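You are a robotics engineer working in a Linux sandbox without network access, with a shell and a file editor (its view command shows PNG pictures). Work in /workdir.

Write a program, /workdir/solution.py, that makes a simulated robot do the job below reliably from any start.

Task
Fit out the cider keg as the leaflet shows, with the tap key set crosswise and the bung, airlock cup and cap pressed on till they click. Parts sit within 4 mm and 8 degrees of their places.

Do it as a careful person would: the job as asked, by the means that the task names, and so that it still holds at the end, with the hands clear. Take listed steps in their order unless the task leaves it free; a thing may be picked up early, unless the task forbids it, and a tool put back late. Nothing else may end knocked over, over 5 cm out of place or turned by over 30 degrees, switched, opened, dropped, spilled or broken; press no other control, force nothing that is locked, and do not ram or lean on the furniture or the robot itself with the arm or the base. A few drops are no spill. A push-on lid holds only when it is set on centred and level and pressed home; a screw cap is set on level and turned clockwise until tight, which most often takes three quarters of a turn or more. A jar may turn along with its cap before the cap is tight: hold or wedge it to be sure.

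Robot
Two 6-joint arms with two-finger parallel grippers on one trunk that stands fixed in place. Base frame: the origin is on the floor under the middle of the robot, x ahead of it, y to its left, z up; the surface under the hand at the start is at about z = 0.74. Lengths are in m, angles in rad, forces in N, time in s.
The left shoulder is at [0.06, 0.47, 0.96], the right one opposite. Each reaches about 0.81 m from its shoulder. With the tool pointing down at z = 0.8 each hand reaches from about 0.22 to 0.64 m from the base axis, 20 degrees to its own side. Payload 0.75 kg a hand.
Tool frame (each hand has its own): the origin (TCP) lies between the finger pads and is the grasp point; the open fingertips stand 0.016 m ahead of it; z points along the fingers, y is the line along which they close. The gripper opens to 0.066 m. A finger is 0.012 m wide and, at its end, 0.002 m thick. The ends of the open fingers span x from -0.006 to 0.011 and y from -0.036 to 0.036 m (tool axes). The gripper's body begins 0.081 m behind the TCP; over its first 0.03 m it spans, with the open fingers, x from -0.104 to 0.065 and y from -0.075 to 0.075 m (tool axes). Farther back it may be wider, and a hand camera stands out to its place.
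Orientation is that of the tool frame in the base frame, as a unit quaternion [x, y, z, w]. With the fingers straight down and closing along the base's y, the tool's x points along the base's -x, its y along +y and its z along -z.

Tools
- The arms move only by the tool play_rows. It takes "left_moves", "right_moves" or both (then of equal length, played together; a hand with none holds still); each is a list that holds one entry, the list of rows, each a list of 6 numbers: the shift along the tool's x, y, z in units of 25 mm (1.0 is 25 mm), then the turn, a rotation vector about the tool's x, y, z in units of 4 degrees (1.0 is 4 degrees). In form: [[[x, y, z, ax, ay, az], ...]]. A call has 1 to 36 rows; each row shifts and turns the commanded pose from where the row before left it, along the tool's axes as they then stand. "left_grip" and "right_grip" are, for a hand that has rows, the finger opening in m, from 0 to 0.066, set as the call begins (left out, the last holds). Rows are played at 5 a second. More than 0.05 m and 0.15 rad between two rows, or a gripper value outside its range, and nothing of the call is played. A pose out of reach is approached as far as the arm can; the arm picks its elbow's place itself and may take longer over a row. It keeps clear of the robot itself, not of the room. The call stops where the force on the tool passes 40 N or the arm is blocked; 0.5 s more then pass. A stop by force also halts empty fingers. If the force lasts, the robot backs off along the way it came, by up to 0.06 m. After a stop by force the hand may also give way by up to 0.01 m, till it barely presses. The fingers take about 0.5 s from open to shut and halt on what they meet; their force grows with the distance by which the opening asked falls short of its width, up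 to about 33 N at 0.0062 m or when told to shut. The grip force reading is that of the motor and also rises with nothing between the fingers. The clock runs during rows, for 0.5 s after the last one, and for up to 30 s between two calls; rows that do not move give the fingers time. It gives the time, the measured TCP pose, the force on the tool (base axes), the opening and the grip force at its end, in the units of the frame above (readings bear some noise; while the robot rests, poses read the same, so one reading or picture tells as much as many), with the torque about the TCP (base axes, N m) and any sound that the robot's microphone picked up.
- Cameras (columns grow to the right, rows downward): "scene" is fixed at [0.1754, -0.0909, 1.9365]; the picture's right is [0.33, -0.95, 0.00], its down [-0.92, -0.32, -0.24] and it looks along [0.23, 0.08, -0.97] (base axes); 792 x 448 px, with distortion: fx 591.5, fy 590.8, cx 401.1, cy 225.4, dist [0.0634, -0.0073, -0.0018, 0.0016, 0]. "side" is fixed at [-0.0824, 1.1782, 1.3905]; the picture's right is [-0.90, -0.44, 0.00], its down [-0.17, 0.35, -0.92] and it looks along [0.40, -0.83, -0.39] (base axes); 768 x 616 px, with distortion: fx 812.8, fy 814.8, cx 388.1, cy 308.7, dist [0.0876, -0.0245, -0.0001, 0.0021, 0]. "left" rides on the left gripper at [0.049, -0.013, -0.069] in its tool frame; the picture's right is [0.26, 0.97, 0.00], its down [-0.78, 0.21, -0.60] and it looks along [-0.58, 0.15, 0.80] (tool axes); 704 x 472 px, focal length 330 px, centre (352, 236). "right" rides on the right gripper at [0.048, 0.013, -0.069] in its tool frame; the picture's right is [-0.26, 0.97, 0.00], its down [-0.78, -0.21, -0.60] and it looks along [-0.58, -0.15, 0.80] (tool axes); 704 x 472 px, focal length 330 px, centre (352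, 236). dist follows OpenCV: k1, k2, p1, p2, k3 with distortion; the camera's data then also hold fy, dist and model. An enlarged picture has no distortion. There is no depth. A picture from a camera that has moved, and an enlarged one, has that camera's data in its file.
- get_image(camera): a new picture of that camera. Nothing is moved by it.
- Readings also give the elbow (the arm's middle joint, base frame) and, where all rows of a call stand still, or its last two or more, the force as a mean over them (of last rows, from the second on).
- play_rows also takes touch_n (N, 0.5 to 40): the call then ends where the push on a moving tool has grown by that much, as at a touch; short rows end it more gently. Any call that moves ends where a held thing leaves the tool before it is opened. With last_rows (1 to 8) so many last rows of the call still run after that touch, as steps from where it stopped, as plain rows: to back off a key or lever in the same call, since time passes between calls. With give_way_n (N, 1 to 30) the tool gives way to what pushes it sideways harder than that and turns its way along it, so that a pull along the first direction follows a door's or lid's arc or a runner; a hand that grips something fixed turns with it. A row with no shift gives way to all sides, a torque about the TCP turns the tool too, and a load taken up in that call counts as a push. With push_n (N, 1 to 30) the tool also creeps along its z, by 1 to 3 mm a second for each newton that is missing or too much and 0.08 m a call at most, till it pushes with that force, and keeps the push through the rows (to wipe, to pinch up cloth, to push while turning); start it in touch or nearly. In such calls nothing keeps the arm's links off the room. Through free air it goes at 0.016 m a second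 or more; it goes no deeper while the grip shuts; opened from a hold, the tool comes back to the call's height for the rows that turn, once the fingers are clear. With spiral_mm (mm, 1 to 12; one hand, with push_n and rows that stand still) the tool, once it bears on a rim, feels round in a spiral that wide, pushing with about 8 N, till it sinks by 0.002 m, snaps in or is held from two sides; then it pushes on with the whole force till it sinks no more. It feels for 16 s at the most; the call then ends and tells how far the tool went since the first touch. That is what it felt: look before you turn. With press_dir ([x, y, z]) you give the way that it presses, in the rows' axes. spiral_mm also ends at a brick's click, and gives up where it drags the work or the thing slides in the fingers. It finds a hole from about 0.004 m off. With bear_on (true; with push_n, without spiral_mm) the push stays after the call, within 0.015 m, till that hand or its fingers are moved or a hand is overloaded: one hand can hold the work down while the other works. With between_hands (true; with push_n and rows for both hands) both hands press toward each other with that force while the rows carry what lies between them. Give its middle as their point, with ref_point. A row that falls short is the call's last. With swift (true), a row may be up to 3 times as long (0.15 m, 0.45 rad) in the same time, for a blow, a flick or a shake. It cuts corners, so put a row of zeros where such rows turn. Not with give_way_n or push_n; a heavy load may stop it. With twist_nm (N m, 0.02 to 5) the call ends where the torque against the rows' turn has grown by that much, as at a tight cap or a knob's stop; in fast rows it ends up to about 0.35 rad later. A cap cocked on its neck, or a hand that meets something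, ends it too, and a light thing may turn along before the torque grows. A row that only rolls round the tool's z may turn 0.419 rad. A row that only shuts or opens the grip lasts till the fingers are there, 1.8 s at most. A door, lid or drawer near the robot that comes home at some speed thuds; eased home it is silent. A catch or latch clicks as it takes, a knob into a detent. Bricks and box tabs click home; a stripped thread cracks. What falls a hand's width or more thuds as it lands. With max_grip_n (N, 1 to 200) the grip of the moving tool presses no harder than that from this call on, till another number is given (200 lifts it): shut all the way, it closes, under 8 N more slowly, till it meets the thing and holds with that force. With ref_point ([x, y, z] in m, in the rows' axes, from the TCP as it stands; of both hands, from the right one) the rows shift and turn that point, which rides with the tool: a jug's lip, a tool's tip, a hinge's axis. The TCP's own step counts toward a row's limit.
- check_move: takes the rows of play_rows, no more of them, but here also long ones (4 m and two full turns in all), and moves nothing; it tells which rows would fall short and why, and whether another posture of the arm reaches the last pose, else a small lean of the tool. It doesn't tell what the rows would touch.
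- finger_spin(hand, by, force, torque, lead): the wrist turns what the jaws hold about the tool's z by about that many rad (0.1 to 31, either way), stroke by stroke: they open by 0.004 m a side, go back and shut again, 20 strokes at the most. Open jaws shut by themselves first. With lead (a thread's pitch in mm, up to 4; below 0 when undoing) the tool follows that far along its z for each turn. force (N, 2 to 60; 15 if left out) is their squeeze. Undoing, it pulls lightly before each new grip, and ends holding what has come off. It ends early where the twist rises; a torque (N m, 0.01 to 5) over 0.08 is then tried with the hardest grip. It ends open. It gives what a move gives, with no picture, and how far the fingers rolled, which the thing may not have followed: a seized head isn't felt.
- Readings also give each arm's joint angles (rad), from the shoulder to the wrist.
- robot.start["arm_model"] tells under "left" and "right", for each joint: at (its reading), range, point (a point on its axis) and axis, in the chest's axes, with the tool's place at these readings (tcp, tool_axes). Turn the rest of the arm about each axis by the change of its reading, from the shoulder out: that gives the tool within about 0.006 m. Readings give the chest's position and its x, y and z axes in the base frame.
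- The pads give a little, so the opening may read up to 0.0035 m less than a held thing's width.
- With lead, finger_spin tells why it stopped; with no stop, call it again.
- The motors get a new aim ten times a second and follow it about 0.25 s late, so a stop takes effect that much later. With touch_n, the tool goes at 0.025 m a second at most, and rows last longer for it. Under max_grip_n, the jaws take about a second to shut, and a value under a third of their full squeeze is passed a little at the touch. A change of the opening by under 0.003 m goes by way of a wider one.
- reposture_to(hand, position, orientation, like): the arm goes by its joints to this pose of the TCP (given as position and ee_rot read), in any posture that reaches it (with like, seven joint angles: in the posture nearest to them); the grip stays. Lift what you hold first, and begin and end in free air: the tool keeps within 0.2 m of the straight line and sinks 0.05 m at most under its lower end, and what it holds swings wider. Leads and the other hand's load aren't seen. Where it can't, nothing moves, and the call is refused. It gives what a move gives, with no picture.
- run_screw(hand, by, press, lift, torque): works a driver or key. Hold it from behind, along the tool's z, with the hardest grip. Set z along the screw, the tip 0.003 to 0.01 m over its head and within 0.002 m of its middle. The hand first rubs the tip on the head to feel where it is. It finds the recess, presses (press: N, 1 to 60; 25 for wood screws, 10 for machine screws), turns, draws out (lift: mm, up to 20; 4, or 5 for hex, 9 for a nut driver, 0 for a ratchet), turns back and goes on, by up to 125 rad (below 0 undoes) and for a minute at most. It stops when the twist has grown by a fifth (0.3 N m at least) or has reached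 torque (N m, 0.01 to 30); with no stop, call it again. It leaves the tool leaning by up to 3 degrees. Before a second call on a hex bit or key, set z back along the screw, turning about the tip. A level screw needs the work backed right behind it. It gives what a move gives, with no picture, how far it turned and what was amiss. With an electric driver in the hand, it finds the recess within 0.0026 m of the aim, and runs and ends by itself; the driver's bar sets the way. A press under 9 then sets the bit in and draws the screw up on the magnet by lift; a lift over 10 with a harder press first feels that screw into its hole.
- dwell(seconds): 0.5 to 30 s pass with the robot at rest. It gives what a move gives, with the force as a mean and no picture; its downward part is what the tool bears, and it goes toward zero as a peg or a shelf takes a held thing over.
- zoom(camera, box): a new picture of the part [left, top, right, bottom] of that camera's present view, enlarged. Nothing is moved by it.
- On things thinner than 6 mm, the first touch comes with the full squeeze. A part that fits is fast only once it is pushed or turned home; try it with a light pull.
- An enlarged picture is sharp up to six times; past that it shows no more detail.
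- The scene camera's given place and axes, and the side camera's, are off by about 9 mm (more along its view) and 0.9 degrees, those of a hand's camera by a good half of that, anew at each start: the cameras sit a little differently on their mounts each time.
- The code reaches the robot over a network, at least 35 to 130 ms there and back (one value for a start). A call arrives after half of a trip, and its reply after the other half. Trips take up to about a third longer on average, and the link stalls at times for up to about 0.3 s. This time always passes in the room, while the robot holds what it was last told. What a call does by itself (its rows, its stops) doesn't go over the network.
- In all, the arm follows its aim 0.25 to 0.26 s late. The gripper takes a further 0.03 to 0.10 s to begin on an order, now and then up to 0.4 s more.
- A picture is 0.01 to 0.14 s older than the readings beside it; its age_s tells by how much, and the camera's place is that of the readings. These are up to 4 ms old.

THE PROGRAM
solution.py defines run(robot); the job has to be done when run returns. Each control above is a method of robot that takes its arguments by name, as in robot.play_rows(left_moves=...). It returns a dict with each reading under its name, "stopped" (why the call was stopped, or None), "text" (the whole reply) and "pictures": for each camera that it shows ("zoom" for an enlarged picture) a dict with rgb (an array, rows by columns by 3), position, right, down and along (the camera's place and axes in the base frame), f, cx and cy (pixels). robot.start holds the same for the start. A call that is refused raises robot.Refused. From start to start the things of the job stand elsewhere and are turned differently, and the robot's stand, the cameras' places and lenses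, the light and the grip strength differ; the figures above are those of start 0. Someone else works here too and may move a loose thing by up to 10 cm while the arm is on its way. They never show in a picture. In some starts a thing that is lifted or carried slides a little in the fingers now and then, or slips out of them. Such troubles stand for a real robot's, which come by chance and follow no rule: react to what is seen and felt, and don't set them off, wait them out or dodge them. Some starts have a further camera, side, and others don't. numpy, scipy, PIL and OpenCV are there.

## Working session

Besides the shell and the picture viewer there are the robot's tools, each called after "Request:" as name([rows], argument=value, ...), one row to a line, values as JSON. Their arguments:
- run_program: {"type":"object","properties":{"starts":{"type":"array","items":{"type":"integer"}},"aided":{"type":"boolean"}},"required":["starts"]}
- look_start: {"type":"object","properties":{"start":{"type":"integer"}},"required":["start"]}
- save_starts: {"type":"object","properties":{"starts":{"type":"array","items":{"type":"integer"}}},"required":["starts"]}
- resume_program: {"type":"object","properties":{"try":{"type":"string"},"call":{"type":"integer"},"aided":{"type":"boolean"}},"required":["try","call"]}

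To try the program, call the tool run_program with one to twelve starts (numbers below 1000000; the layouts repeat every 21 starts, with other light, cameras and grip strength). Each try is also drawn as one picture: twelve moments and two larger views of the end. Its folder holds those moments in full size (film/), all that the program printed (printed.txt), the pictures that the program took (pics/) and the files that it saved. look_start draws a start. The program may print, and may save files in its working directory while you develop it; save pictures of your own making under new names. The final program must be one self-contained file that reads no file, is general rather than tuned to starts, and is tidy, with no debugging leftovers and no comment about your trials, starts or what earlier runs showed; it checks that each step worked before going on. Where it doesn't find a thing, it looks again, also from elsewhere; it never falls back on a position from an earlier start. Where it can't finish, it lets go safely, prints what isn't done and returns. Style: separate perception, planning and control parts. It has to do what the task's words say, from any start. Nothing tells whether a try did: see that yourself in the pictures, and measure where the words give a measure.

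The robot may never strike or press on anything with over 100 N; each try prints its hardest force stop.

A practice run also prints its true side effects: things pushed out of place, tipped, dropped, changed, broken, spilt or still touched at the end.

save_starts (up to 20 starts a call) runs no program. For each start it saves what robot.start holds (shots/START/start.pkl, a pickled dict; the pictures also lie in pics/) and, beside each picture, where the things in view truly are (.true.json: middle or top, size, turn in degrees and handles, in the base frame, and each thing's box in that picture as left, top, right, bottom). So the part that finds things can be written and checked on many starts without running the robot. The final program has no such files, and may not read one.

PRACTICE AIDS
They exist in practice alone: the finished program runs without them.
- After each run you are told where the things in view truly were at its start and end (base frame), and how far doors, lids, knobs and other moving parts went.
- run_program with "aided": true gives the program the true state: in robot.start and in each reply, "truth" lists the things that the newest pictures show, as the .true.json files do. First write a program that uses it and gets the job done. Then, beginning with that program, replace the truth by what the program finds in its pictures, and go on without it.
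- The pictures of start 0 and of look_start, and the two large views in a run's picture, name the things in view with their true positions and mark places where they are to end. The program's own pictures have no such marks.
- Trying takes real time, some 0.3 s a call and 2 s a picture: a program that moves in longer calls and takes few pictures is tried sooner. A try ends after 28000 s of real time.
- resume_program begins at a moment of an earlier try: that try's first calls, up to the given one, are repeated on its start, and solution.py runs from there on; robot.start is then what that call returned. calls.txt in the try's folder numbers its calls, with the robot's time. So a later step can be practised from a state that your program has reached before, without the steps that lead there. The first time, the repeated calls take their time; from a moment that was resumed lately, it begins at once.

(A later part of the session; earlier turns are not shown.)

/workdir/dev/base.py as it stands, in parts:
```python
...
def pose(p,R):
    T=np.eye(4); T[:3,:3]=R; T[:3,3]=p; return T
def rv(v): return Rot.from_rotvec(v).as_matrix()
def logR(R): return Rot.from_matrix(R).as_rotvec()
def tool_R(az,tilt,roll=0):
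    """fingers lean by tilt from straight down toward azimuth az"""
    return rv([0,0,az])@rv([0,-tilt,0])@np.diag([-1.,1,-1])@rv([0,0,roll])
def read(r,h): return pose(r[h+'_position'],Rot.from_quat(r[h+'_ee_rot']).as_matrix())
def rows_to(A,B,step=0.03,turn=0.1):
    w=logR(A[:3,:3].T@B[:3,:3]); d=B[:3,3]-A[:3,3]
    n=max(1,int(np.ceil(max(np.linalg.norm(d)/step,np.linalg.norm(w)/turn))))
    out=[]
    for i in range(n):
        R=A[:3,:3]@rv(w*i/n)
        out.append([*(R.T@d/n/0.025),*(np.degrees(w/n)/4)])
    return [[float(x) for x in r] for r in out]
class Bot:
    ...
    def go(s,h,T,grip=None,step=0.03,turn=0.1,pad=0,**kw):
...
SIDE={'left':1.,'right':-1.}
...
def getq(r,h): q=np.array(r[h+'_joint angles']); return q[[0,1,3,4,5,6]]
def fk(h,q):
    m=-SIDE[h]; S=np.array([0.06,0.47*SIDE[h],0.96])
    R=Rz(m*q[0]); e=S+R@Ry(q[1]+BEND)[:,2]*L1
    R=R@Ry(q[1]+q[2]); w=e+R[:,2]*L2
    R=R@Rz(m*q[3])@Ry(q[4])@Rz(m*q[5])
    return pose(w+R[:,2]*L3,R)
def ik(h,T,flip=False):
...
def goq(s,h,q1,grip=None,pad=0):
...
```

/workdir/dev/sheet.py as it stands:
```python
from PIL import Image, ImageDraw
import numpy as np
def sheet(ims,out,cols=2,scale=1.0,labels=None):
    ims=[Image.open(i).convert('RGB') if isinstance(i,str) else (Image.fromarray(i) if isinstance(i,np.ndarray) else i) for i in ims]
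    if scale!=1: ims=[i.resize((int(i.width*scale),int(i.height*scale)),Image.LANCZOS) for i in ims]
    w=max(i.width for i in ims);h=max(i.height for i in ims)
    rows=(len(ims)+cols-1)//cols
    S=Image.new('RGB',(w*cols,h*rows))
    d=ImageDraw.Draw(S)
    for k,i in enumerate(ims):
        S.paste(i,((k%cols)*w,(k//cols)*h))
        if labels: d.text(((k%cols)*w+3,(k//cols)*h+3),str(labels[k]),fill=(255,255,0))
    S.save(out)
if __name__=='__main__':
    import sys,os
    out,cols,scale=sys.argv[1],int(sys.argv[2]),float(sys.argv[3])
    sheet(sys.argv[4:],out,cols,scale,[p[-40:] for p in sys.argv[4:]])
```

```bash
cd /workdir; cat dev/base.py dev/dbg.py dev/ba.py dev/kegmodel.py dev/e3.py
```

```text
import numpy as np, time, pickle
from scipy.spatial.transform import Rotation as Rot
np.set_printoptions(precision=4,suppress=True,linewidth=200)
def pose(p,R):
    T=np.eye(4); T[:3,:3]=R; T[:3,3]=p; return T
def rv(v): return Rot.from_rotvec(v).as_matrix()
def logR(R): return Rot.from_matrix(R).as_rotvec()
def tool_R(az,tilt,roll=0):
    """fingers lean by tilt from straight down toward azimuth az"""
    return rv([0,0,az])@rv([0,-tilt,0])@np.diag([-1.,1,-1])@rv([0,0,roll])
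def read(r,h): return pose(r[h+'_position'],Rot.from_quat(r[h+'_ee_rot']).as_matrix())
def rows_to(A,B,step=0.03,turn=0.1):
    w=logR(A[:3,:3].T@B[:3,:3]); d=B[:3,3]-A[:3,3]
    n=max(1,int(np.ceil(max(np.linalg.norm(d)/step,np.linalg.norm(w)/turn))))
    out=[]
    for i in range(n):
        R=A[:3,:3]@rv(w*i/n)
        out.append([*(R.T@d/n/0.025),*(np.degrees(w/n)/4)])
    return [[float(x) for x in r] for r in out]
class Bot:
    def __init__(s,robot):
        s.robot=robot; s.r=robot.start; s.cmd={h:read(s.r,h) for h in('left','right')}; s.log=[]
    def go(s,h,T,grip=None,step=0.03,turn=0.1,pad=0,**kw):
        rows=rows_to(s.cmd[h],T,step,turn)+[[0]*6]*pad
        for i in range(0,len(rows),36):
            a={h+'_moves':[rows[i:i+36]],**kw}
            if grip is not None: a[h+'_grip']=grip
            t=time.time()
            s.r=s.robot.play_rows(**a)
            s.dt=time.time()-t
        s.cmd[h]=T.copy()
        return s.r
    def err(s,h):
        M=read(s.r,h); C=s.cmd[h]
        return 'dp %s dr %s F %s'%(np.round((M[:3,3]-C[:3,3])*1000,1),np.round(np.degrees(logR(M[:3,:3]@C[:3,:3].T)),2),s.r[h+'_contact_force'])
SIDE={'left':1.,'right':-1.}
L1,L2,L3,BEND=0.30594,0.3,0.1997,np.arctan2(0.06,0.3)
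def Ry(a): c,s=np.cos(a),np.sin(a); return np.array([[c,0,s],[0,1,0],[-s,0,c]])
def Rz(a): c,s=np.cos(a),np.sin(a); return np.array([[c,-s,0],[s,c,0],[0,0,1]])
def getq(r,h): q=np.array(r[h+'_joint angles']); return q[[0,1,3,4,5,6]]
def fk(h,q):
    m=-SIDE[h]; S=np.array([0.06,0.47*SIDE[h],0.96])
    R=Rz(m*q[0]); e=S+R@Ry(q[1]+BEND)[:,2]*L1
    R=R@Ry(q[1]+q[2]); w=e+R[:,2]*L2
    R=R@Rz(m*q[3])@Ry(q[4])@Rz(m*q[5])
    return pose(w+R[:,2]*L3,R)
def ik(h,T,flip=False):
    m=-SIDE[h]; S=np.array([0.06,0.47*SIDE[h],0.96])
    w=T[:3,3]-T[:3,2]*L3-S; az=np.arctan2(w[1],w[0]); d=np.linalg.norm(w)
    if d>=L1+L2: return None
    a=np.arctan2(np.hypot(w[0],w[1]),w[2])-np.arccos((L1*L1+d*d-L2*L2)/(2*L1*d))
    el=np.pi-np.arccos((L1*L1+L2*L2-d*d)/(2*L1*L2))
    M=(Rz(az)@Ry(a+el)).T@T[:3,:3]
    s=-1 if flip else 1
    return np.array([m*az,a-BEND,el+BEND,m*np.arctan2(s*M[1,2],s*M[0,2]),s*np.arccos(np.clip(M[2,2],-1,1)),m*np.arctan2(s*M[2,1],-s*M[2,0])])
def proj(p,X):
    R=np.array([p['right'],p['down'],p['along']]); q=(np.atleast_2d(X)-p['position'])@R.T
    x=q[:,:2]/q[:,2:]
    if 'dist' in p:
        k1,k2,p1,p2,k3=p['dist']; r2=(x**2).sum(1); a,b=x.T; g=1+k1*r2+k2*r2**2+k3*r2**3
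        x=np.c_[a*g+2*p1*a*b+p2*(r2+2*a*a),b*g+p1*(r2+2*b*b)+2*p2*a*b]
    return x*[p['f'],p.get('fy',p['f'])]+[p['cx'],p['cy']]
def rows_via(poses):
    out=[]
    for A,B in zip(poses[:-1],poses[1:]):
        out.append([float(x) for x in (*(A[:3,:3].T@(B[:3,3]-A[:3,3])/0.025),*(np.degrees(logR(A[:3,:3].T@B[:3,:3]))/4))])
    return out
def goq(s,h,q1,grip=None,pad=0):
    q0=ik(h,s.cmd[h]); n=1
    while True:
        P=[fk(h,q0+(q1-q0)*i/n) for i in range(n+1)]; rows=np.array(rows_via(P))
        if np.linalg.norm(rows[:,:3],axis=1).max()<1.6 and np.linalg.norm(rows[:,3:],axis=1).max()<1.9: break
        n+=1
    rows=rows.tolist()+[[0]*6]*pad
    for i in range(0,len(rows),36):
        a={h+'_moves':[rows[i:i+36]]}
        if grip is not None: a[h+'_grip']=grip
        s.r=s.robot.play_rows(**a)
        if s.r['stopped']: print('STOP',s.r['stopped'])
    s.cmd[h]=P[-1]
    s.log.append(dict(h=h,q0=q0,qc=q1,q=getq(s.r,h),T=read(s.r,h),F=s.r[h+'_contact_force']))
    return s.r
Bot.goq=goq
import sys,pickle,glob,time,json
sys.path.insert(0,'/workdir/dev')
from sheet import sheet
for f in sorted(glob.glob('/workdir/src/*.py')): exec(compile(open(f).read(),f,'exec'),globals())
np.set_printoptions(precision=2,suppress=True,linewidth=200)
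def draw(view,items,scale=1,gamma=0.8):
    im=(255*(np.clip(view.rgb,0,255)/255.)**gamma).astype(np.uint8)
    if scale!=1: im=cv2.resize(im,None,fx=scale,fy=scale,interpolation=cv2.INTER_CUBIC)
    for shape,frame,covers,col in items:
        px=view.pixel_size(apply(frame,shape.middle))
        P,_=visible_edges(view,shape,frame,covers,max(4*px/scale,0.0004))
        for u in (view.project(apply(frame,P))+.5)*scale-.5: cv2.circle(im,tuple(int(round(x*16)) for x in u),12,col,-1,cv2.LINE_AA,4)
    return im
def tool_of(r,h): return pose(r[h+'_position'],Rotation.from_quat(r[h+'_ee_rot']).as_matrix())
def keg_true(t):
    a=t['yaw']*DEG; c=np.array(t['centre'])-0.02725*np.array([np.cos(a),np.sin(a),0]); c[2]=0.74
    return pose(c,rot_about(2,a))
from scipy.spatial import cKDTree
def shape_ba(make,P,obs,free,iters=5,sig=1.0,reach=lambda o:0.002,verbose=True):
    """obs: dicts with view(s), T, covers, C (pose prior cov), T0, optional kw for make"""
    P=dict(P); P0=dict(P)
    for it in range(iters):
        cache={}
        def get(k,kw):
            key=(k,tuple(sorted(kw.items())))
            if key not in cache: cache[key]=make(P if k is None else {**P,k:P[k]+1e-3},**kw)
            return cache[key]
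        H=np.diag([1/(sig[k] if isinstance(sig,dict) else sig)**2 for k in free]); g=H@np.array([P0[k]-P[k] for k in free]); rms=[]
        for o in obs:
            views=o['views']; kws=o.get('kws',[{}]*len(views))
            for rep in range(2):
                A=np.linalg.inv(o['C']); a=A@step_between(o['T'],o['T0']); B=np.zeros((6,len(free))); Hh=0; gg=0
                for v,kw in zip(views,kws):
                    S=get(None,kw); px=v.pixel_size(apply(o['T'],S.middle))
                    step=max(min(S.radius,0.5*v.size[1]*px)*12/300,2.5*px)
                    m=EdgeMatch(v,S,o['T'],o['covers'],reach(o),300)
                    if len(m.points)<5: continue
                    blur=max(0.8,reach(o)/px*0.5*0.6**it)
                    r,w,J=m.residuals(o['T'],blur); w=w/(blur**2+.5)*0.3
                    A=A+(J.T*w)@J; a=a+(J.T*w)@r
                    if rep==0: continue
                    eye=apply(inverse(o['T']),v.eye); Jp=np.zeros((len(r),len(free)))
                    for i,k in enumerate(free):
                        Q,_=get(k,kw).edges(eye,step); d,j=cKDTree(Q).query(m.points)
                        dd=(Q[j]-m.points)*(d<2e-5)[:,None]/1e-3
                        Jp[:,i]=np.sum((dd@o['T'][:3,:3].T)*J[:,:3],1)
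                    B+=(J.T*w)@Jp; Hh=Hh+(Jp.T*w)@Jp; gg=gg+(Jp.T*w)@r; rms.append(np.sqrt((w*r*r).sum()/w.sum()))
                Ai=np.linalg.inv(A)
                if rep==0: o['T']=nudged(o['T'],Ai@a)
                else: o['_']=(Ai,a,B); H=H+Hh-B.T@Ai@B; g=g+gg-B.T@Ai@a
        d=np.linalg.solve(H,g)
        for k,x in zip(free,d): P[k]+=x
        for o in obs: Ai,a,B=o['_']; o['T']=nudged(o['T'],Ai@(a-B@d))
        if verbose: print(it,'rms %.3f'%np.mean(rms),'max step %.2f'%np.abs(d).max())
    sd=np.sqrt(np.diag(np.linalg.inv(H)))
    print(', '.join('%s=%.2f(%.2f)'%(k,P[k],s) for k,s in zip(free,sd)))
    return P
def fingers0(gap): return Shape(*[Hull([(x,s*(gap/2/MM+y),z) for x,y,z in [(-6,0,16),(6,0,16),(-6,2,16),(6,2,16),(-28,0,-48),(28,0,-48),(-28,22,-48),(28,22,-48),(-20,0,-75),(20,0,-75),(-20,22,-75),(20,22,-75)]]) for s in(1,-1)])
KP=dict(rm=75,re=63,az=95,h1=29,h2=41,h3=84,h4=98,ht=0.8,ro=22,ri=13.5,rz=179,wx=-52,wr=9,wz=183,wi=3.4,tx=142,tr=12.5,tz=77,tb=51,ti=7.2,pr=8,pz=63,L=100)
def make_keg(p):
    g=type('P',(),p)
    R=lambda x: g.rm-(g.rm-g.re)*(x/100)**2
    prof=[(0,-94),(g.re-5,-94),(g.re-5,-g.L)]+[(R(x),x) for x in np.linspace(-g.L,g.L,11)]+[(g.re-5,g.L),(g.re-5,94),(0,94)]
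    rims=[(R(x)+g.ht,s*x) for x in (g.h1,g.h2,g.h3,g.h4) for s in(1,-1)]
    X=rot_about(1,np.pi/2)
    return Shape(Lathe(prof,rims,pose([0,0,g.az*MM],X)),
      Lathe([(0,160),(g.ro,160),(g.ro,g.rz),(g.ri,g.rz),(g.ri,165),(0,165)],[(g.ro,g.rz),(g.ri,g.rz)]),
      Lathe([(0,160),(g.wr,160),(g.wr,g.wz),(g.wi+1.5,g.wz),(g.wi,g.wz-1.5),(g.wi,165),(0,165)],[(g.wr,g.wz),(g.wi,g.wz-1.5)],pose([g.wx*MM,0,0])),
      Lathe([(0,29),(5.5,29),(7,g.tb),(g.tr,g.tb),(g.tr,g.tz),(g.ti+1.5,g.tz),(g.ti,g.tz-1.5),(g.ti,53),(0,53)],[(g.tr,g.tb),(g.tr,g.tz),(g.ti,g.tz-1.5)],pose([g.tx*MM,0,0])),
      Lathe([(0,94),(g.pr,94),(g.pr,g.tx-10),(0,g.tx-10)],[],pose([0,0,g.pz*MM],X)),
      box((-74,-56),(-70,70),(0,40)),box((56,74),(-70,70),(0,40)))
HP=np.array([[0,.04,.016],[0,-.04,.016],[.065,0,-.07],[-.11,0,-.1],[.03,.075,-.08],[-.03,.075,-.08],[.03,-.075,-.08],[-.03,-.075,-.08],[0,0,-.2]])
def low(T): return (HP@T[:3,:3].T+T[:3,3])
def run(robot):
    b=Bot(robot); out=[]; rng=np.random.default_rng(1)
    tr={t['name']:t for t in robot.start['truth']}
    park={h:ik(h,pose([0.25,0.62*SIDE[h],1.08],tool_R(0.6*SIDE[h],0.))) for h in SIDE}
    for h in SIDE: b.goq(h,park[h])
    def snap(name,cam,box=None):
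        r=robot.zoom(camera=cam,box=[float(x) for x in box]) if box is not None else robot.get_image(camera=cam)
        p=r['pictures']['zoom' if box is not None else cam]
        out.append(dict(name=name,cam=cam,pic=p,r={k:v for k,v in b.r.items() if k!='pictures'},keys=list(r)))
        return p
    k=tr['oak keg']; c=np.array(k['centre'])+[0,0,0.05]
    for h in SIDE:
        b.goq(h,ik(h,pose([0.5,0.35*SIDE[h],0.93],tool_R(np.pi/2*SIDE[h]*0.0,-0.15))))
        for g in (0.066,0.05,0.036,0.022,0.01,0.0,0.066):
            b.goq(h,ik(h,b.cmd[h]),grip=g,pad=3); snap('finger',h)
        b.goq(h,park[h]); n=0
        while n<22:
            az=np.arctan2(c[1]-0.47*SIDE[h],c[0]-0.06)+rng.uniform(-1.2,1.2)
            R=tool_R(az,rng.uniform(-0.3,1.0),rng.normal()*0.25)
            v=R@np.array([-0.3,0.12*SIDE[h],0.95]); p=c-v*rng.uniform(0.18,0.4)-R@[0.049,-0.013*SIDE[h],-0.069]
            q=ik(h,pose(p,R))
            if q is None or q[2]<0.5 or q[1]<-1.2 or not 0.3<q[4]<2.1 or abs(q[3])>1.6 or abs(q[5])>2.6 or p[0]<0.15: continue
            q0=ik(h,b.cmd[h]); P=np.vstack([low(fk(h,q0+(q-q0)*t)) for t in np.linspace(0,1,15)])
            if P[:,2].min()<0.96 or P[:,0].max()>0.68: continue
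            b.goq(h,q,pad=1); snap('keg',h); n+=1
        b.goq(h,park[h])
    pickle.dump(dict(out=out,log=b.log,truth=tr),open('data.pkl','wb'))
    b.goq('left',ik('left',pose([0.30,0.04,1.03],tool_R(-np.pi/2,1.35,0))))
    for roll in (0,1.57,-1.57):
        b.goq('right',ik('right',pose([0.30,-0.12,1.05],tool_R(0.3,0.,roll))))
        snap('hand','left'); snap('hand','scene',[200,100,600,330])
    pickle.dump(dict(out=out,log=b.log,truth=tr),open('data.pkl','wb'))
```

View /workdir/start0/pics/000_scene.png

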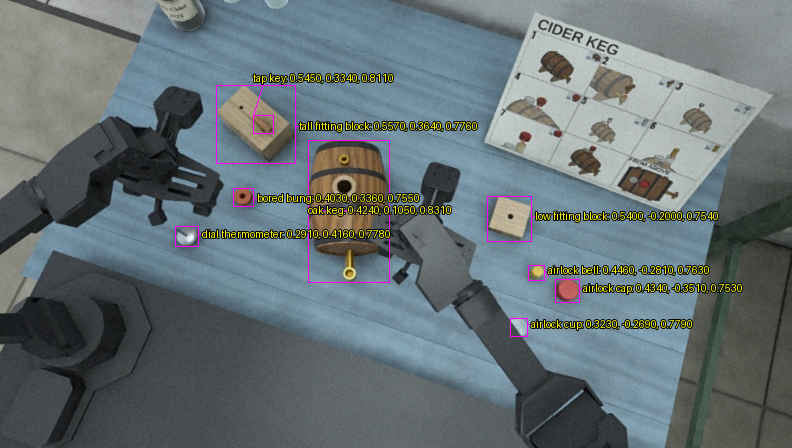

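View /workdir/start0/pics/000_side.png

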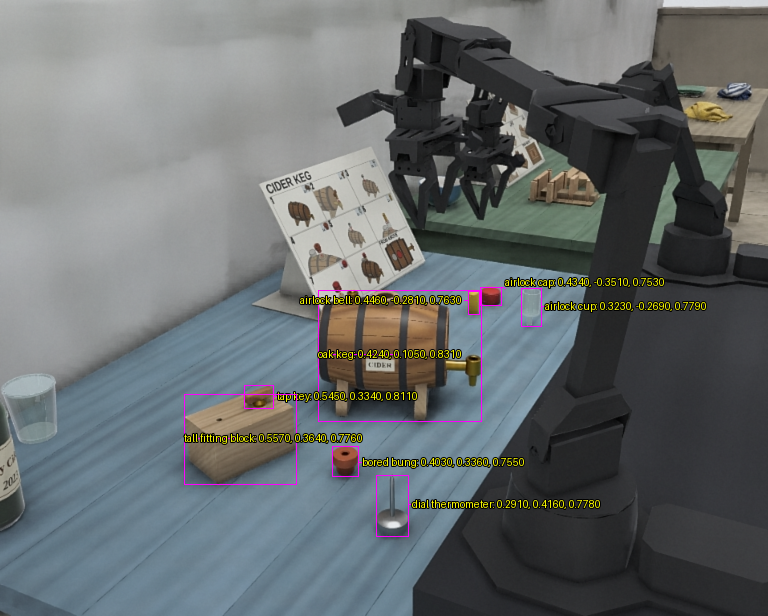

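View /workdir/start0/pics/000_left.png

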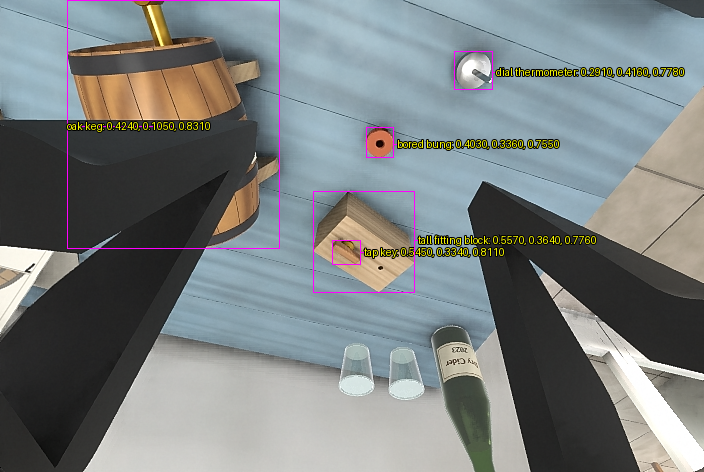

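```bash
cd /workdir; cat dev/sheet.py dev/rect.py; ls shots/0 shots/0/pics; cat shots/0/pics/*scene.true.json | head -150; python -c "
import pickle;print(pickle.load(open('/tmp/kegba.pkl','rb'))[0] if isinstance(pickle.load(open('/tmp/kegba.pkl','rb')),tuple) else type(pickle.load(open('/tmp/kegba.pkl','rb'))))"
```

```text
from PIL import Image, ImageDraw
import numpy as np
def sheet(ims,out,cols=2,scale=1.0,labels=None):
    ims=[Image.open(i).convert('RGB') if isinstance(i,str) else (Image.fromarray(i) if isinstance(i,np.ndarray) else i) for i in ims]
    if scale!=1: ims=[i.resize((int(i.width*scale),int(i.height*scale)),Image.LANCZOS) for i in ims]
    w=max(i.width for i in ims);h=max(i.height for i in ims)
    rows=(len(ims)+cols-1)//cols
    S=Image.new('RGB',(w*cols,h*rows))
    d=ImageDraw.Draw(S)
    for k,i in enumerate(ims):
        S.paste(i,((k%cols)*w,(k//cols)*h))
        if labels: d.text(((k%cols)*w+3,(k//cols)*h+3),str(labels[k]),fill=(255,255,0))
    S.save(out)
if __name__=='__main__':
    import sys,os
    out,cols,scale=sys.argv[1],int(sys.argv[2]),float(sys.argv[3])
    sheet(sys.argv[4:],out,cols,scale,[p[-40:] for p in sys.argv[4:]])
import sys; sys.path.insert(0,'/workdir/dev')
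from base import *
from sheet import sheet
import cv2
def rect(p,O,U,V,ur,vr,s=10,grid=5):
    """plane O+u*U+v*V, mm ranges, s px/mm; v up"""
    u=np.arange(ur[0],ur[1],1/s); v=np.arange(vr[1],vr[0],-1/s)
    uu,vv=np.meshgrid(u,v); X=np.array(O)+(uu[...,None]*np.array(U)+vv[...,None]*np.array(V))/1000
    m=proj(p,X.reshape(-1,3)).reshape(*uu.shape,2).astype(np.float32)
    im=cv2.remap(p['rgb'],m[...,0]-.5,m[...,1]-.5,cv2.INTER_CUBIC)
    im=(255*(im/255.)**0.75).astype(np.uint8); o=im.copy()
    for a in range(int(np.ceil(ur[0]/grid))*grid,int(ur[1]),grid):
        x=int(round((a-ur[0])*s)); cv2.line(o,(x,0),(x,o.shape[0]),(255,255,255) if a%(2*grid) else (0,0,0),1)
    for a in range(int(np.ceil(vr[0]/grid))*grid,int(vr[1]),grid):
        y=int(round((vr[1]-a)*s)); cv2.line(o,(0,y),(o.shape[1],y),(255,255,255) if a%(2*grid) else (0,0,0),1)
    im=cv2.addWeighted(im,.7,o,.3,0)
    for a in range(int(np.ceil(ur[0]/grid/2))*grid*2,int(ur[1]),grid*2): cv2.putText(im,str(a),(int((a-ur[0])*s)+2,im.shape[0]-4),0,.4,(255,255,0),1)
    for a in range(int(np.ceil(vr[0]/grid/2))*grid*2,int(vr[1]),grid*2): cv2.putText(im,str(a),(2,int((vr[1]-a)*s)-2),0,.4,(255,255,0),1)
    return im
shots/0:
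pics
start.pkl

shots/0/pics:
000_left.json
000_left.png
000_left.true.json
000_right.json
000_right.png
000_right.true.json
000_scene.json
000_scene.png
000_scene.true.json
000_side.json
000_side.png
000_side.true.json
{"time_s": 0.0, "things": [{"name": "oak keg", "centre": [0.424, 0.105, 0.831], "size": [0.255, 0.156, 0.183], "yaw": -160.0, "tilt": 0, "foot_top_z": [0.74, 0.923], "box": [308, 140, 389, 282]}, {"name": "tap key", "centre": [0.545, 0.334, 0.811], "size": [0.044, 0.021, 0.046], "yaw": -112.0, "tilt": 0, "foot_top_z": [0.788, 0.834], "box": [253, 115, 273, 133]}, {"name": "dial thermometer", "centre": [0.291, 0.416, 0.778], "size": [0.04, 0.04, 0.076], "yaw": -178.0, "tilt": 180, "foot_top_z": [0.74, 0.816], "box": [175, 226, 198, 246]}, {"name": "airlock bell", "centre": [0.446, -0.281, 0.763], "size": [0.022, 0.022, 0.045], "yaw": 42.0, "tilt": 0, "foot_top_z": [0.74, 0.785], "box": [528, 265, 544, 280]}, {"name": "bored bung", "centre": [0.403, 0.336, 0.755], "size": [0.036, 0.036, 0.03], "yaw": -109.0, "tilt": 0, "foot_top_z": [0.74, 0.77], "box": [233, 188, 253, 206]}, {"name": "airlock cup", "centre": [0.323, -0.269, 0.779], "size": [0.036, 0.036, 0.079], "yaw": -42.0, "tilt": 0, "foot_top_z": [0.74, 0.819], "box": [510, 318, 527, 336]}, {"name": "airlock cap", "centre": [0.434, -0.351, 0.753], "size": [0.042, 0.042, 0.027], "yaw": -129.0, "tilt": 0, "foot_top_z": [0.74, 0.767], "box": [555, 279, 579, 302]}, {"name": "low fitting block", "centre": [0.54, -0.2, 0.754], "size": [0.07, 0.07, 0.028], "yaw": -90.0, "tilt": 0, "foot_top_z": [0.74, 0.768], "box": [487, 196, 531, 241]}, {"name": "tall fitting block", "centre": [0.557, 0.364, 0.776], "size": [0.13, 0.08, 0.072], "yaw": -112.0, "tilt": 0, "foot_top_z": [0.74, 0.812], "box": [216, 85, 295, 163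]}]}{'rm': np.float64(75.79341953779985), 're': np.float64(61.97768447740707), 'az': np.float64(95.79305333619985), 'h1': np.float64(27.737707676942545), 'h2': np.float64(40.00225928913153), 'h3': np.float64(83.5406493363003), 'h4': np.float64(97.7904999945116), 'ht': np.float64(0.5679389406919946), 'ro': np.float64(21.860116713182645), 'ri': np.float64(13.200157924521324), 'rz': np.float64(179.12342042884202), 'wx': np.float64(-51.775353316839755), 'wr': np.float64(8.753300018647211), 'wz': 183, 'wi': np.float64(3.340641028240031), 'tx': np.float64(141.72117946817812), 'tr': np.float64(12.02970451481035), 'tz': np.float64(76.96093422458648), 'tb': np.float64(50.18493355525026), 'ti': np.float64(7.32113797033186), 'pr': np.float64(8.217860020735232), 'pz': np.float64(62.855454122357145), 'L': 100}
```

```bash
cd /workdir; cat > /tmp/a.py <<'E'
import sys; sys.path.insert(0,'dev')
from base import *
import glob
ch=set()
for s in range(40):
    st=pickle.load(open(f'shots/{s}/start.pkl','rb'))
    ch.add((tuple(st['chest position']),str(st['chest axes'])))
print(ch); print(st.keys()); print(st['arm_model']['left'])
def jac(h,q):
    T=fk(h,q); J=np.zeros((6,6))
    for i in range(6):
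        d=np.zeros(6); d[i]=1e-6; U=fk(h,q+d); J[:3,i]=(U[:3,3]-T[:3,3])/1e-6; J[3:,i]=logR(U[:3,:3]@T[:3,:3].T)/1e-6
    return J
for s in (0,7,10):
    D=pickle.load(open(f'runs/007_start{s}/data.pkl','rb'))
    for h in SIDE:
        L=[l for l in D['log'] if l['h']==h and np.abs(l['qc']-l['q0']).max()>0.05]
        e=np.array([l['qc']-l['q'] for l in L]); dq=np.array([l['qc']-l['q0'] for l in L])
        out=[]
        for j in range(6):
            m=np.abs(dq[:,j])>0.04; A=np.c_[np.sign(dq[m,j]),np.ones(m.sum())]
            c=np.linalg.lstsq(A,e[m,j],rcond=None)[0]; out.append('%5.1f %5.1f (%3.1f)'%(*(c*1e3),np.std(e[m,j]-A@c)*1e3))
        print(s,h[0],' | '.join(out))
    R=[o for o in D['out'] if o['name']=='keg']
    for h in SIDE:
        tau=[];E=[]
        for o in R:
            if o['cam']!=h: continue
            q=getq(o['r'],h); l=[l for l in D['log'] if l['h']==h and np.allclose(l['q'],q)][0]
            tau.append(jac(h,q).T@np.r_[o['r'][h+'_contact_force'],o['r'][h+'_moment']]); E.append(l['qc']-q)
        tau=np.array(tau);E=np.array(E); out=[]
        for j in range(6):
            A=np.c_[E[:,j],np.ones(len(E))]; c=np.linalg.lstsq(A,tau[:,j],rcond=None)[0]; out.append('%6.1f %5.2f (%4.2f)'%(*c,np.std(tau[:,j]-A@c)))
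        print('   K',h[0],' | '.join(out))
E
python /tmp/a.py
```

```text
{((-0.0, 0.0001, 0.9599), '[[1.0, 0.0, 0.0], [0.0, 1.0, 0.0], [0.0, 0.0, 1.0]]'), ((0.0001, 0.0001, 0.96), '[[1.0, 0.0, 0.0], [0.0, 1.0, 0.0], [0.0, 0.0, 1.0]]'), ((-0.0001, -0.0, 0.96), '[[1.0, 0.0, 0.0], [0.0, 1.0, 0.0], [0.0, 0.0, 1.0]]'), ((0.0002, 0.0, 0.96), '[[1.0, 0.0, 0.0], [0.0, 1.0, 0.0], [0.0, 0.0, 1.0]]'), ((0.0002, -0.0, 0.9601), '[[1.0, 0.0, 0.0], [0.0, 1.0, 0.0], [0.0, 0.0, 1.0]]'), ((0.0002, 0.0001, 0.96), '[[1.0, 0.0, 0.0], [0.0, 1.0, 0.0], [0.0, 0.0, 1.0]]'), ((0.0, 0.0001, 0.9601), '[[1.0, 0.0, 0.0], [0.0, 1.0, 0.0], [0.0, 0.0, 1.0]]'), ((0.0001, -0.0001, 0.9599), '[[1.0, 0.0, 0.0], [0.0, 1.0, 0.0], [0.0, 0.0, 1.0]]'), ((-0.0001, 0.0001, 0.9601), '[[1.0, 0.0, 0.0], [0.0, 1.0, 0.0], [0.0, 0.0, 1.0]]'), ((0.0, 0.0, 0.9599), '[[1.0, 0.0, 0.0], [0.0, 1.0, 0.0], [0.0, 0.0, 1.0]]'), ((-0.0, 0.0001, 0.96), '[[1.0, 0.0, 0.0], [0.0, 1.0, 0.0], [0.0, 0.0, 1.0]]'), ((-0.0, 0.0003, 0.96), '[[1.0, 0.0, 0.0], [0.0, 1.0, 0.0], [0.0, 0.0, 1.0]]'), ((0.0, 0.0001, 0.9602), '[[1.0, 0.0, 0.0], [0.0, 1.0, 0.0], [0.0, 0.0, 1.0]]'), ((0.0001, 0.0, 0.96), '[[1.0, 0.0, 0.0], [0.0, 1.0, 0.0], [0.0, 0.0, 1.0]]'), ((-0.0, 0.0003, 0.9599), '[[1.0, 0.0, 0.0], [0.0, 1.0, 0.0], [0.0, 0.0, 1.0]]'), ((-0.0001, 0.0, 0.9601), '[[1.0, 0.0, 0.0], [0.0, 1.0, 0.0], [0.0, 0.0, 1.0]]'), ((0.0, -0.0001, 0.9599), '[[1.0, 0.0, 0.0], [0.0, 1.0, 0.0], [0.0, 0.0, 1.0]]'), ((0.0, -0.0001, 0.96), '[[1.0, 0.0, 0.0], [0.0, 1.0, 0.0], [0.0, 0.0, 1.0]]'), ((-0.0001, 0.0003, 0.96), '[[1.0, 0.0, 0.0], [0.0, 1.0, 0.0], [0.0, 0.0, 1.0]]'), ((-0.0, 0.0, 0.9601), '[[1.0, 0.0, 0.0], [0.0, 1.0, 0.0], [0.0, 0.0, 1.0]]'), ((0.0001, 0.0, 0.9599), '[[1.0, 0.0, 0.0], [0.0, 1.0, 0.0], [0.0, 0.0, 1.0]]'), ((0.0, 0.0002, 0.96), '[[1.0, 0.0, 0.0],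 [0.0, 1.0, 0.0], [0.0, 0.0, 1.0]]'), ((0.0001, -0.0, 0.9598), '[[1.0, 0.0, 0.0], [0.0, 1.0, 0.0], [0.0, 0.0, 1.0]]'), ((0.0001, 0.0, 0.9601), '[[1.0, 0.0, 0.0], [0.0, 1.0, 0.0], [0.0, 0.0, 1.0]]'), ((0.0002, 0.0, 0.9599), '[[1.0, 0.0, 0.0], [0.0, 1.0, 0.0], [0.0, 0.0, 1.0]]'), ((0.0, -0.0001, 0.9601), '[[1.0, 0.0, 0.0], [0.0, 1.0, 0.0], [0.0, 0.0, 1.0]]'), ((-0.0002, 0.0, 0.9601), '[[1.0, 0.0, 0.0], [0.0, 1.0, 0.0], [0.0, 0.0, 1.0]]')}
dict_keys(['stopped', 'text', 'time', 'left_position', 'left_ee_rot', 'left_contact_force', 'left_moment', 'left_finger_gap', 'left_grasp_force', 'left_joint angles', 'left_elbow', 'right_position', 'right_ee_rot', 'right_contact_force', 'right_moment', 'right_finger_gap', 'right_grasp_force', 'right_joint angles', 'right_elbow', 'chest position', 'chest axes', 'pictures', 'arm_model'])
{'at': [0.68766, 0.04747, 0.0, 1.46485, 0.00017, 1.64078, 0.68557], 'range': [[-3.05433, 3.05433], [-1.81514, 1.22173], [0.0, 0.0], [0.03491, 3.10669], [-3.05433, 3.05433], [-1.8326, 2.19911], [-3.05433, 3.05433]], 'point': [[0.06, 0.47, -0.048], [0.06, 0.47, 0.0], [0.06, 0.47, 0.0], [0.117, 0.4232, 0.2968], [0.2712, 0.2965, 0.3085], [0.3484, 0.2331, 0.3144], [0.3475, 0.2338, 0.2096]], 'axis': [[0.0, 0.0, -1.0], [0.6348, 0.7727, 0.0], [0.0, 0.0, 0.0], [0.6348, 0.7727, 0.0], [-0.7714, 0.6337, -0.0585], [0.6348, 0.7727, -0.0001], [0.0089, -0.0071, 0.9999]], 'slides': [False, False, False, False, False, False, False], 'tcp': [0.3467, 0.2345, 0.1147], 'tool_axes': [[-1.0, 0.0013, 0.0081], [0.0014, 1.0, 0.0071], [-0.0081, 0.0071, -0.9999]]}
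0 l   0.6  -1.1 (4.0) |  15.0 -10.3 (4.6) |   7.5   1.5 (4.6) |  -0.7   3.2 (5.8) |   3.3  -2.3 (4.5) |   1.0  -3.2 (8.5)
0 r  -1.1   2.7 (7.6) |  16.5  -4.2 (5.0) |   5.9  -3.5 (5.6) |  -1.8  -0.7 (8.0) |   4.9  -0.4 (4.1) |   0.4   2.7 (9.8)
   K l -124.0 -0.42 (0.68) |   17.6  0.87 (0.71) | -269.4  0.94 (1.48) |  -26.2  0.09 (0.24) |  215.2  0.97 (1.50) |   -2.0 -0.01 (0.02)
   K r    9.0 -0.58 (0.65) |   -7.7  0.30 (1.46) | -220.2 -0.59 (2.17) |   -3.2  0.11 (0.24) |   46.8  0.10 (2.07) |   -2.0 -0.00 (0.03)
7 l   1.5  -0.3 (5.4) |  14.3  -8.4 (5.5) |   6.4   2.4 (5.7) |   1.2   6.0 (8.2) |   3.4  -3.9 (5.4) |   2.5  -1.6 (9.2)
7 r  -1.6   3.0 (7.8) |  17.3  -3.4 (6.7) |   4.5  -1.6 (7.0) |  -1.9   0.5 (7.5) |   2.5  -3.1 (4.3) |   0.3   3.5 (10.6)
   K l   -9.4 -0.04 (0.64) |   17.0  0.91 (0.90) | -229.3  0.77 (2.29) |   -6.0  0.01 (0.25) |   81.7  0.61 (2.00) |   -0.1  0.01 (0.02)
   K r  -24.3 -0.15 (0.80) |    6.0  0.52 (0.98) | -207.2  0.06 (2.39) |  -13.1  0.06 (0.25) |  163.9  0.71 (1.85) |   -1.8  0.01 (0.03)
10 l  -1.0   2.9 (8.6) |  21.0  -8.5 (5.2) |   7.1  -5.8 (10.6) |   2.0  -5.0 (8.3) |   5.6  -1.9 (5.9) |  -0.3   5.3 (11.4)
10 r  -0.2   3.7 (7.1) |  14.1  -8.9 (6.6) |   5.0   0.9 (8.9) |   4.8  -3.5 (9.5) |   5.4  -3.8 (4.9) |   2.9   7.5 (12.0)
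   K l  -20.7 -0.31 (1.39) |    6.6  0.84 (0.69) | -130.8 -0.32 (2.52) |    1.4  0.02 (0.25) |   48.4  0.48 (2.45) |    1.8 -0.00 (0.05)
   K r  -23.0 -0.16 (0.88) |   13.1  0.68 (0.81) | -106.2  0.26 (2.49) |   -3.7  0.02 (0.33) |   94.6  0.52 (1.93) |   -0.5  0.01 (0.03)
```

```bash
cd /workdir; cat > /tmp/a.py <<'E'
import sys; sys.path.insert(0,'dev')
from base import *
from scipy.optimize import least_squares
def jac(h,q):
    T=fk(h,q); J=np.zeros((6,6))
    for i in range(6):
        d=np.zeros(6); d[i]=1e-6; U=fk(h,q+d); J[:3,i]=(U[:3,3]-T[:3,3])/1e-6; J[3:,i]=logR(U[:3,:3]@T[:3,:3].T)/1e-6
    return J
wrap=lambda a:(a+np.pi)%(2*np.pi)-np.pi
for s in (0,7,10):
    D=pickle.load(open(f'runs/007_start{s}/data.pkl','rb')); st=pickle.load(open(f'shots/{s}/start.pkl','rb'))
    for h in SIDE:
        T0=read(st,h)
        L=[l for l in D['log'] if l['h']==h and np.abs(l['qc']-l['q0']).max()>0.05]
        dq=np.array([l['qc']-l['q0'] for l in L]); W=np.abs(dq)>0.05
        def err(g):
            G=pose(T0[:3,3]+g[:3],rv(g[3:6])@T0[:3,:3])@np.linalg.inv(T0)
            return np.array([wrap(ik(h,G@fk(h,l['qc']))-l['q']) for l in L])
        def res(x): return ((err(x)-np.sign(dq)*x[6:12]-np.r_[0,x[12:14],0,x[14],0])*W).ravel()
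        x=least_squares(res,np.zeros(15)).x
        print(s,h,'G',(x[:6]*1e3).round(1),'dead',(x[6:12]*1e3).round(1),'bias',(x[12:]*1e3).round(1),'sd',(res(x).reshape(-1,6).std(0)*1e3).round(1), st[h+'_ee_rot'])
        if s==0 and h=='left':
            for l,e,d in zip(L,err(x),dq): print((e*1e3).round(0),d.round(2),l['q'].round(2))
E
python /tmp/a.py
```

```text
0 left G [-0.8 -0.1  3.  -6.8 -9.   1. ] dead [ 2.9 14.7  9.9  4.3  3.6  3.7] bias [-15.5  -2.3  -1.3] sd [2.6 4.9 3.8 2.6 4.1 4.6] [0.001, 1.0, 0.004, -0.004]
[ -1. -27.  11.  -3. -11.   6.] [-1.31 -0.24  0.36  0.   -0.13 -0.71] [-0.68 -0.36  1.88  0.01  1.64 -0.08]
[  6.  -4. -10.   2.  -7.   3.] [ 0.92  0.87 -0.57  0.04 -0.15  0.31] [0.24 0.48 1.33 0.04 1.49 0.24]
[-13. -29.   6.  -3.   3. -11.] [-0.92 -0.87  0.57 -0.04  0.15 -0.31] [-0.66 -0.36  1.89  0.01  1.63 -0.06]
[  5. -19.   7.  -3.   4.  -3.] [ 1.97 -0.57  0.84 -0.75 -0.99  0.97] [ 1.3  -0.94  2.72 -0.77  0.65  0.93]
[  2.  -4. -13.   2.   3.   4.] [-0.59  1.08 -1.27  0.88  0.7  -1.31] [ 0.7   0.12  1.47  0.13  1.35 -0.42]
[ -2. -29.   9.   6. -11.   1.] [-0.28 -0.38  0.75  0.59 -0.58 -0.65] [ 0.43 -0.24  2.2   0.72  0.78 -1.07]
[  4.   2. -15.   0.   1.   2.] [ 0.22  0.55 -0.9  -0.53  0.66  0.23] [ 0.64  0.28  1.31  0.19  1.43 -0.84]
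[  1.  -0. -12.  -4.   1.   2.] [ 0.61  0.15 -0.01 -0.84  0.01  2.56] [ 1.26  0.44  1.3  -0.65  1.44  1.72]
[  2. -26.  13.   2. -11.  -7.] [ 0.14 -1.01  0.97  0.02 -0.39 -1.12] [ 1.4  -0.54  2.25 -0.64  1.07  0.62]
[-2. -9. -6.  6.  7. -5.] [-0.83  0.94 -0.9   1.02  0.28 -1.6 ] [ 0.56  0.37  1.36  0.38  1.33 -0.99]
[  6. -38.  -5.  -9.   0.   8.] [ 0.65 -0.13 -0.21 -0.73  0.29  2.17] [ 1.21  0.28  1.14 -0.34  1.63  1.17]
[ -2. -29.   6.   6.  -3.  -9.] [-1.22 -0.17  0.63  1.12 -0.2  -3.21] [-0.01  0.09  1.76  0.78  1.43 -2.03]
[ 3. -1. -9. -9. -1.  6.] [ 0.95  0.36 -0.53 -1.   -0.06  2.98] [ 0.94  0.43  1.24 -0.22  1.36  0.94]
[  3. -35.  10.  -2.  -2.  -4.] [ 0.77 -0.65  0.95 -0.76 -0.21  1.18] [ 1.71 -0.19  2.18 -0.99  1.16  2.14]
[ -5.  -0. -10.   7.   1.  -7.] [-0.88  0.73 -1.25  0.98  0.52 -1.75] [ 0.84  0.5   0.95 -0.02  1.67  0.39]
[ -2. -38.   3.   3.  -5.  -7.] [-0.06 -0.16  0.29  0.04 -0.22 -0.81] [ 0.78  0.38  1.23  0.03  1.45 -0.42]
[ -2. -34.  11.   7.  -5.  -5.] [-0.54 -0.24  0.24  0.49  0.07 -1.09] [ 0.24  0.13  1.47  0.52  1.52 -1.52]
[  3. -29. -18.   0.   1.   1.] [ 0.74 -0.04 -0.08 -0.66 -0.07  1.87] [ 0.98  0.09  1.42 -0.14  1.45  0.35]
[-2. -4. -9. -1. -2.  6.] [-0.08  0.35 -0.27  0.03  0.05  0.42] [ 0.91  0.42  1.13 -0.11  1.51  0.76]
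[ -2.   1. -14.  -0.   2.   9.] [-0.08  0.19 -0.26  0.09  0.15  0.48] [ 0.82  0.61  0.87 -0.02  1.66  1.24]
[ -3. -39.  12.  -0.  -9.  -6.] [-0.09 -0.53  0.61  0.1  -0.31 -1.74] [ 0.73  0.11  1.47  0.09  1.36 -0.48]
[ -0. -23.   7.  -7. -12.   8.] [ 0.4  -0.31  0.78 -0.89 -0.81  1.99] [ 1.13 -0.21  2.25 -0.8   0.56  1.51]
[ -4.   5. -17.   5.   6.  -6.] [-0.32  0.5  -0.92  0.82  0.8  -1.36] [0.81 0.26 1.36 0.01 1.34 0.15]
[ -3. -18. -14.   0.   3. -11.] [-0.06 -0.02 -0.24  0.04  0.34 -0.57] [ 0.75  0.27  1.12  0.06  1.68 -0.41]
[  1.   3. -19.  -7.   4.  -2.] [ 0.72  0.29 -0.11 -0.75  0.07  2.09] [ 1.47  0.54  1.01 -0.7   1.75  1.67]
[ -1. -25.   2.   1.  -2.   1.] [-2.14 -0.93  0.9   0.7  -0.12 -1.74] [-0.68 -0.36  1.89  0.01  1.64 -0.08]
[ 2.  4.  2.  6.  0. -1.] [ 1.44  0.5   0.2   1.89 -0.81 -2.17] [ 0.78  0.1   2.08  1.88  0.82 -2.24]
0 right G [ -0.8  -0.5  10.4  17.5 -13.4   0. ] dead [ 3.6 14.9  7.4  4.3  4.6  4.9] bias [-19.7  -6.5   1.2] sd [1.8 3.6 5.2 3.8 3.3 3.9] [-0.001, 1.0, -0.006, -0.004]
7 left G [ -0.4   1.    5.5  -5.6 -10.    1.7] dead [ 4.1 14.1  7.3  3.6  3.2  3.3] bias [-16.9  -2.8   1.4] sd [3.6 5.3 5.6 4.3 5.2 5.3] [0.0, 1.0, 0.004, -0.004]
7 right G [ -0.4  -0.6  11.   17.9 -12.6  -0.7] dead [ 3.2 15.8  7.1  4.   2.5  3. ] bias [-17.9  -8.5   1.3] sd [2.8 5.3 6.1 4.2 4.1 5.8] [-0.001, 1.0, -0.005, -0.003]
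10 left G [ -1.1   0.9   7.4 -16.2  -9.3  -0.6] dead [ 2.1 19.   8.2  5.1  5.6  2.5] bias [-21.3  -6.3  -2.8] sd [ 3.1  7.6 10.2  6.4  5.2  7. ] [0.001, 1.0, 0.005, -0.003]
10 right G [  0.9  -0.4   5.6  10.3 -14.5   2.8] dead [ 1.5 12.5  6.7  6.3  6.5  2.6] bias [-15.8  -7.   -2.3] sd [4.  6.1 7.7 5.6 4.7 6.8] [-0.001, 1.0, -0.003, -0.003]
```

```bash
cd /workdir; cat > dev/e4.py <<'E'
def run(robot):
    b=Bot(robot); out=[]
    park={h:ik(h,pose([0.25,0.62*SIDE[h],1.08],tool_R(0.6*SIDE[h],0.))) for h in SIDE}
    for h in SIDE: b.goq(h,park[h])
    h='left'
    q0=ik(h,pose([0.5,0.2,1.05],tool_R(-0.3,0.7)))
    b.goq(h,q0); b.log.clear()
    seq=[1]*9+[-1]*18+[1]*14+[-1]*9
    k=0
    for s in seq:
        k+=s; b.goq(h,q0+k*np.array([3,5,4,4,3,4])*1e-3); out.append((k,getq(b.r,h)-q0,b.r[h+'_contact_force']))
        print(k,((getq(b.r,h)-q0)*1e3).round(1),((q0+k*np.array([3,5,4,4,3,4])*1e-3-getq(b.r,h))*1e3).round(1),b.r[h+'_contact_force'],b.r[h+'_moment'])
    for i in range(3):
        b.r=robot.dwell(seconds=2); print('dwell',((getq(b.r,h)-q0)*1e3).round(1),b.r[h+'_contact_force'])
    b.goq('left',ik('left',pose([0.35,0.05,1.1],tool_R(-np.pi/2,1.3,0))))
    b.goq('right',ik('right',pose([0.35,-0.10,1.1],tool_R(np.pi/2,1.3,np.pi/2))))
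    A=b.cmd['right']; B=A.copy(); B[1,3]=0.07
    r=robot.check_move(right_moves=[rows_to(A,B,0.01)]); print(r['text'])
    for y in (-0.03,0.0,0.02,0.04):
        B=A.copy(); B[1,3]=y; b.go('right',B); print(y,b.err('right'),b.r['stopped']); print(b.r['text'][:300])
    robot.get_image(camera='left'); robot.get_image(camera='right'); robot.get_image(camera='side')
    b.go('right',A)
E
cat dev/base.py dev/e4.py > solution.py
```

```text
(no output)
```

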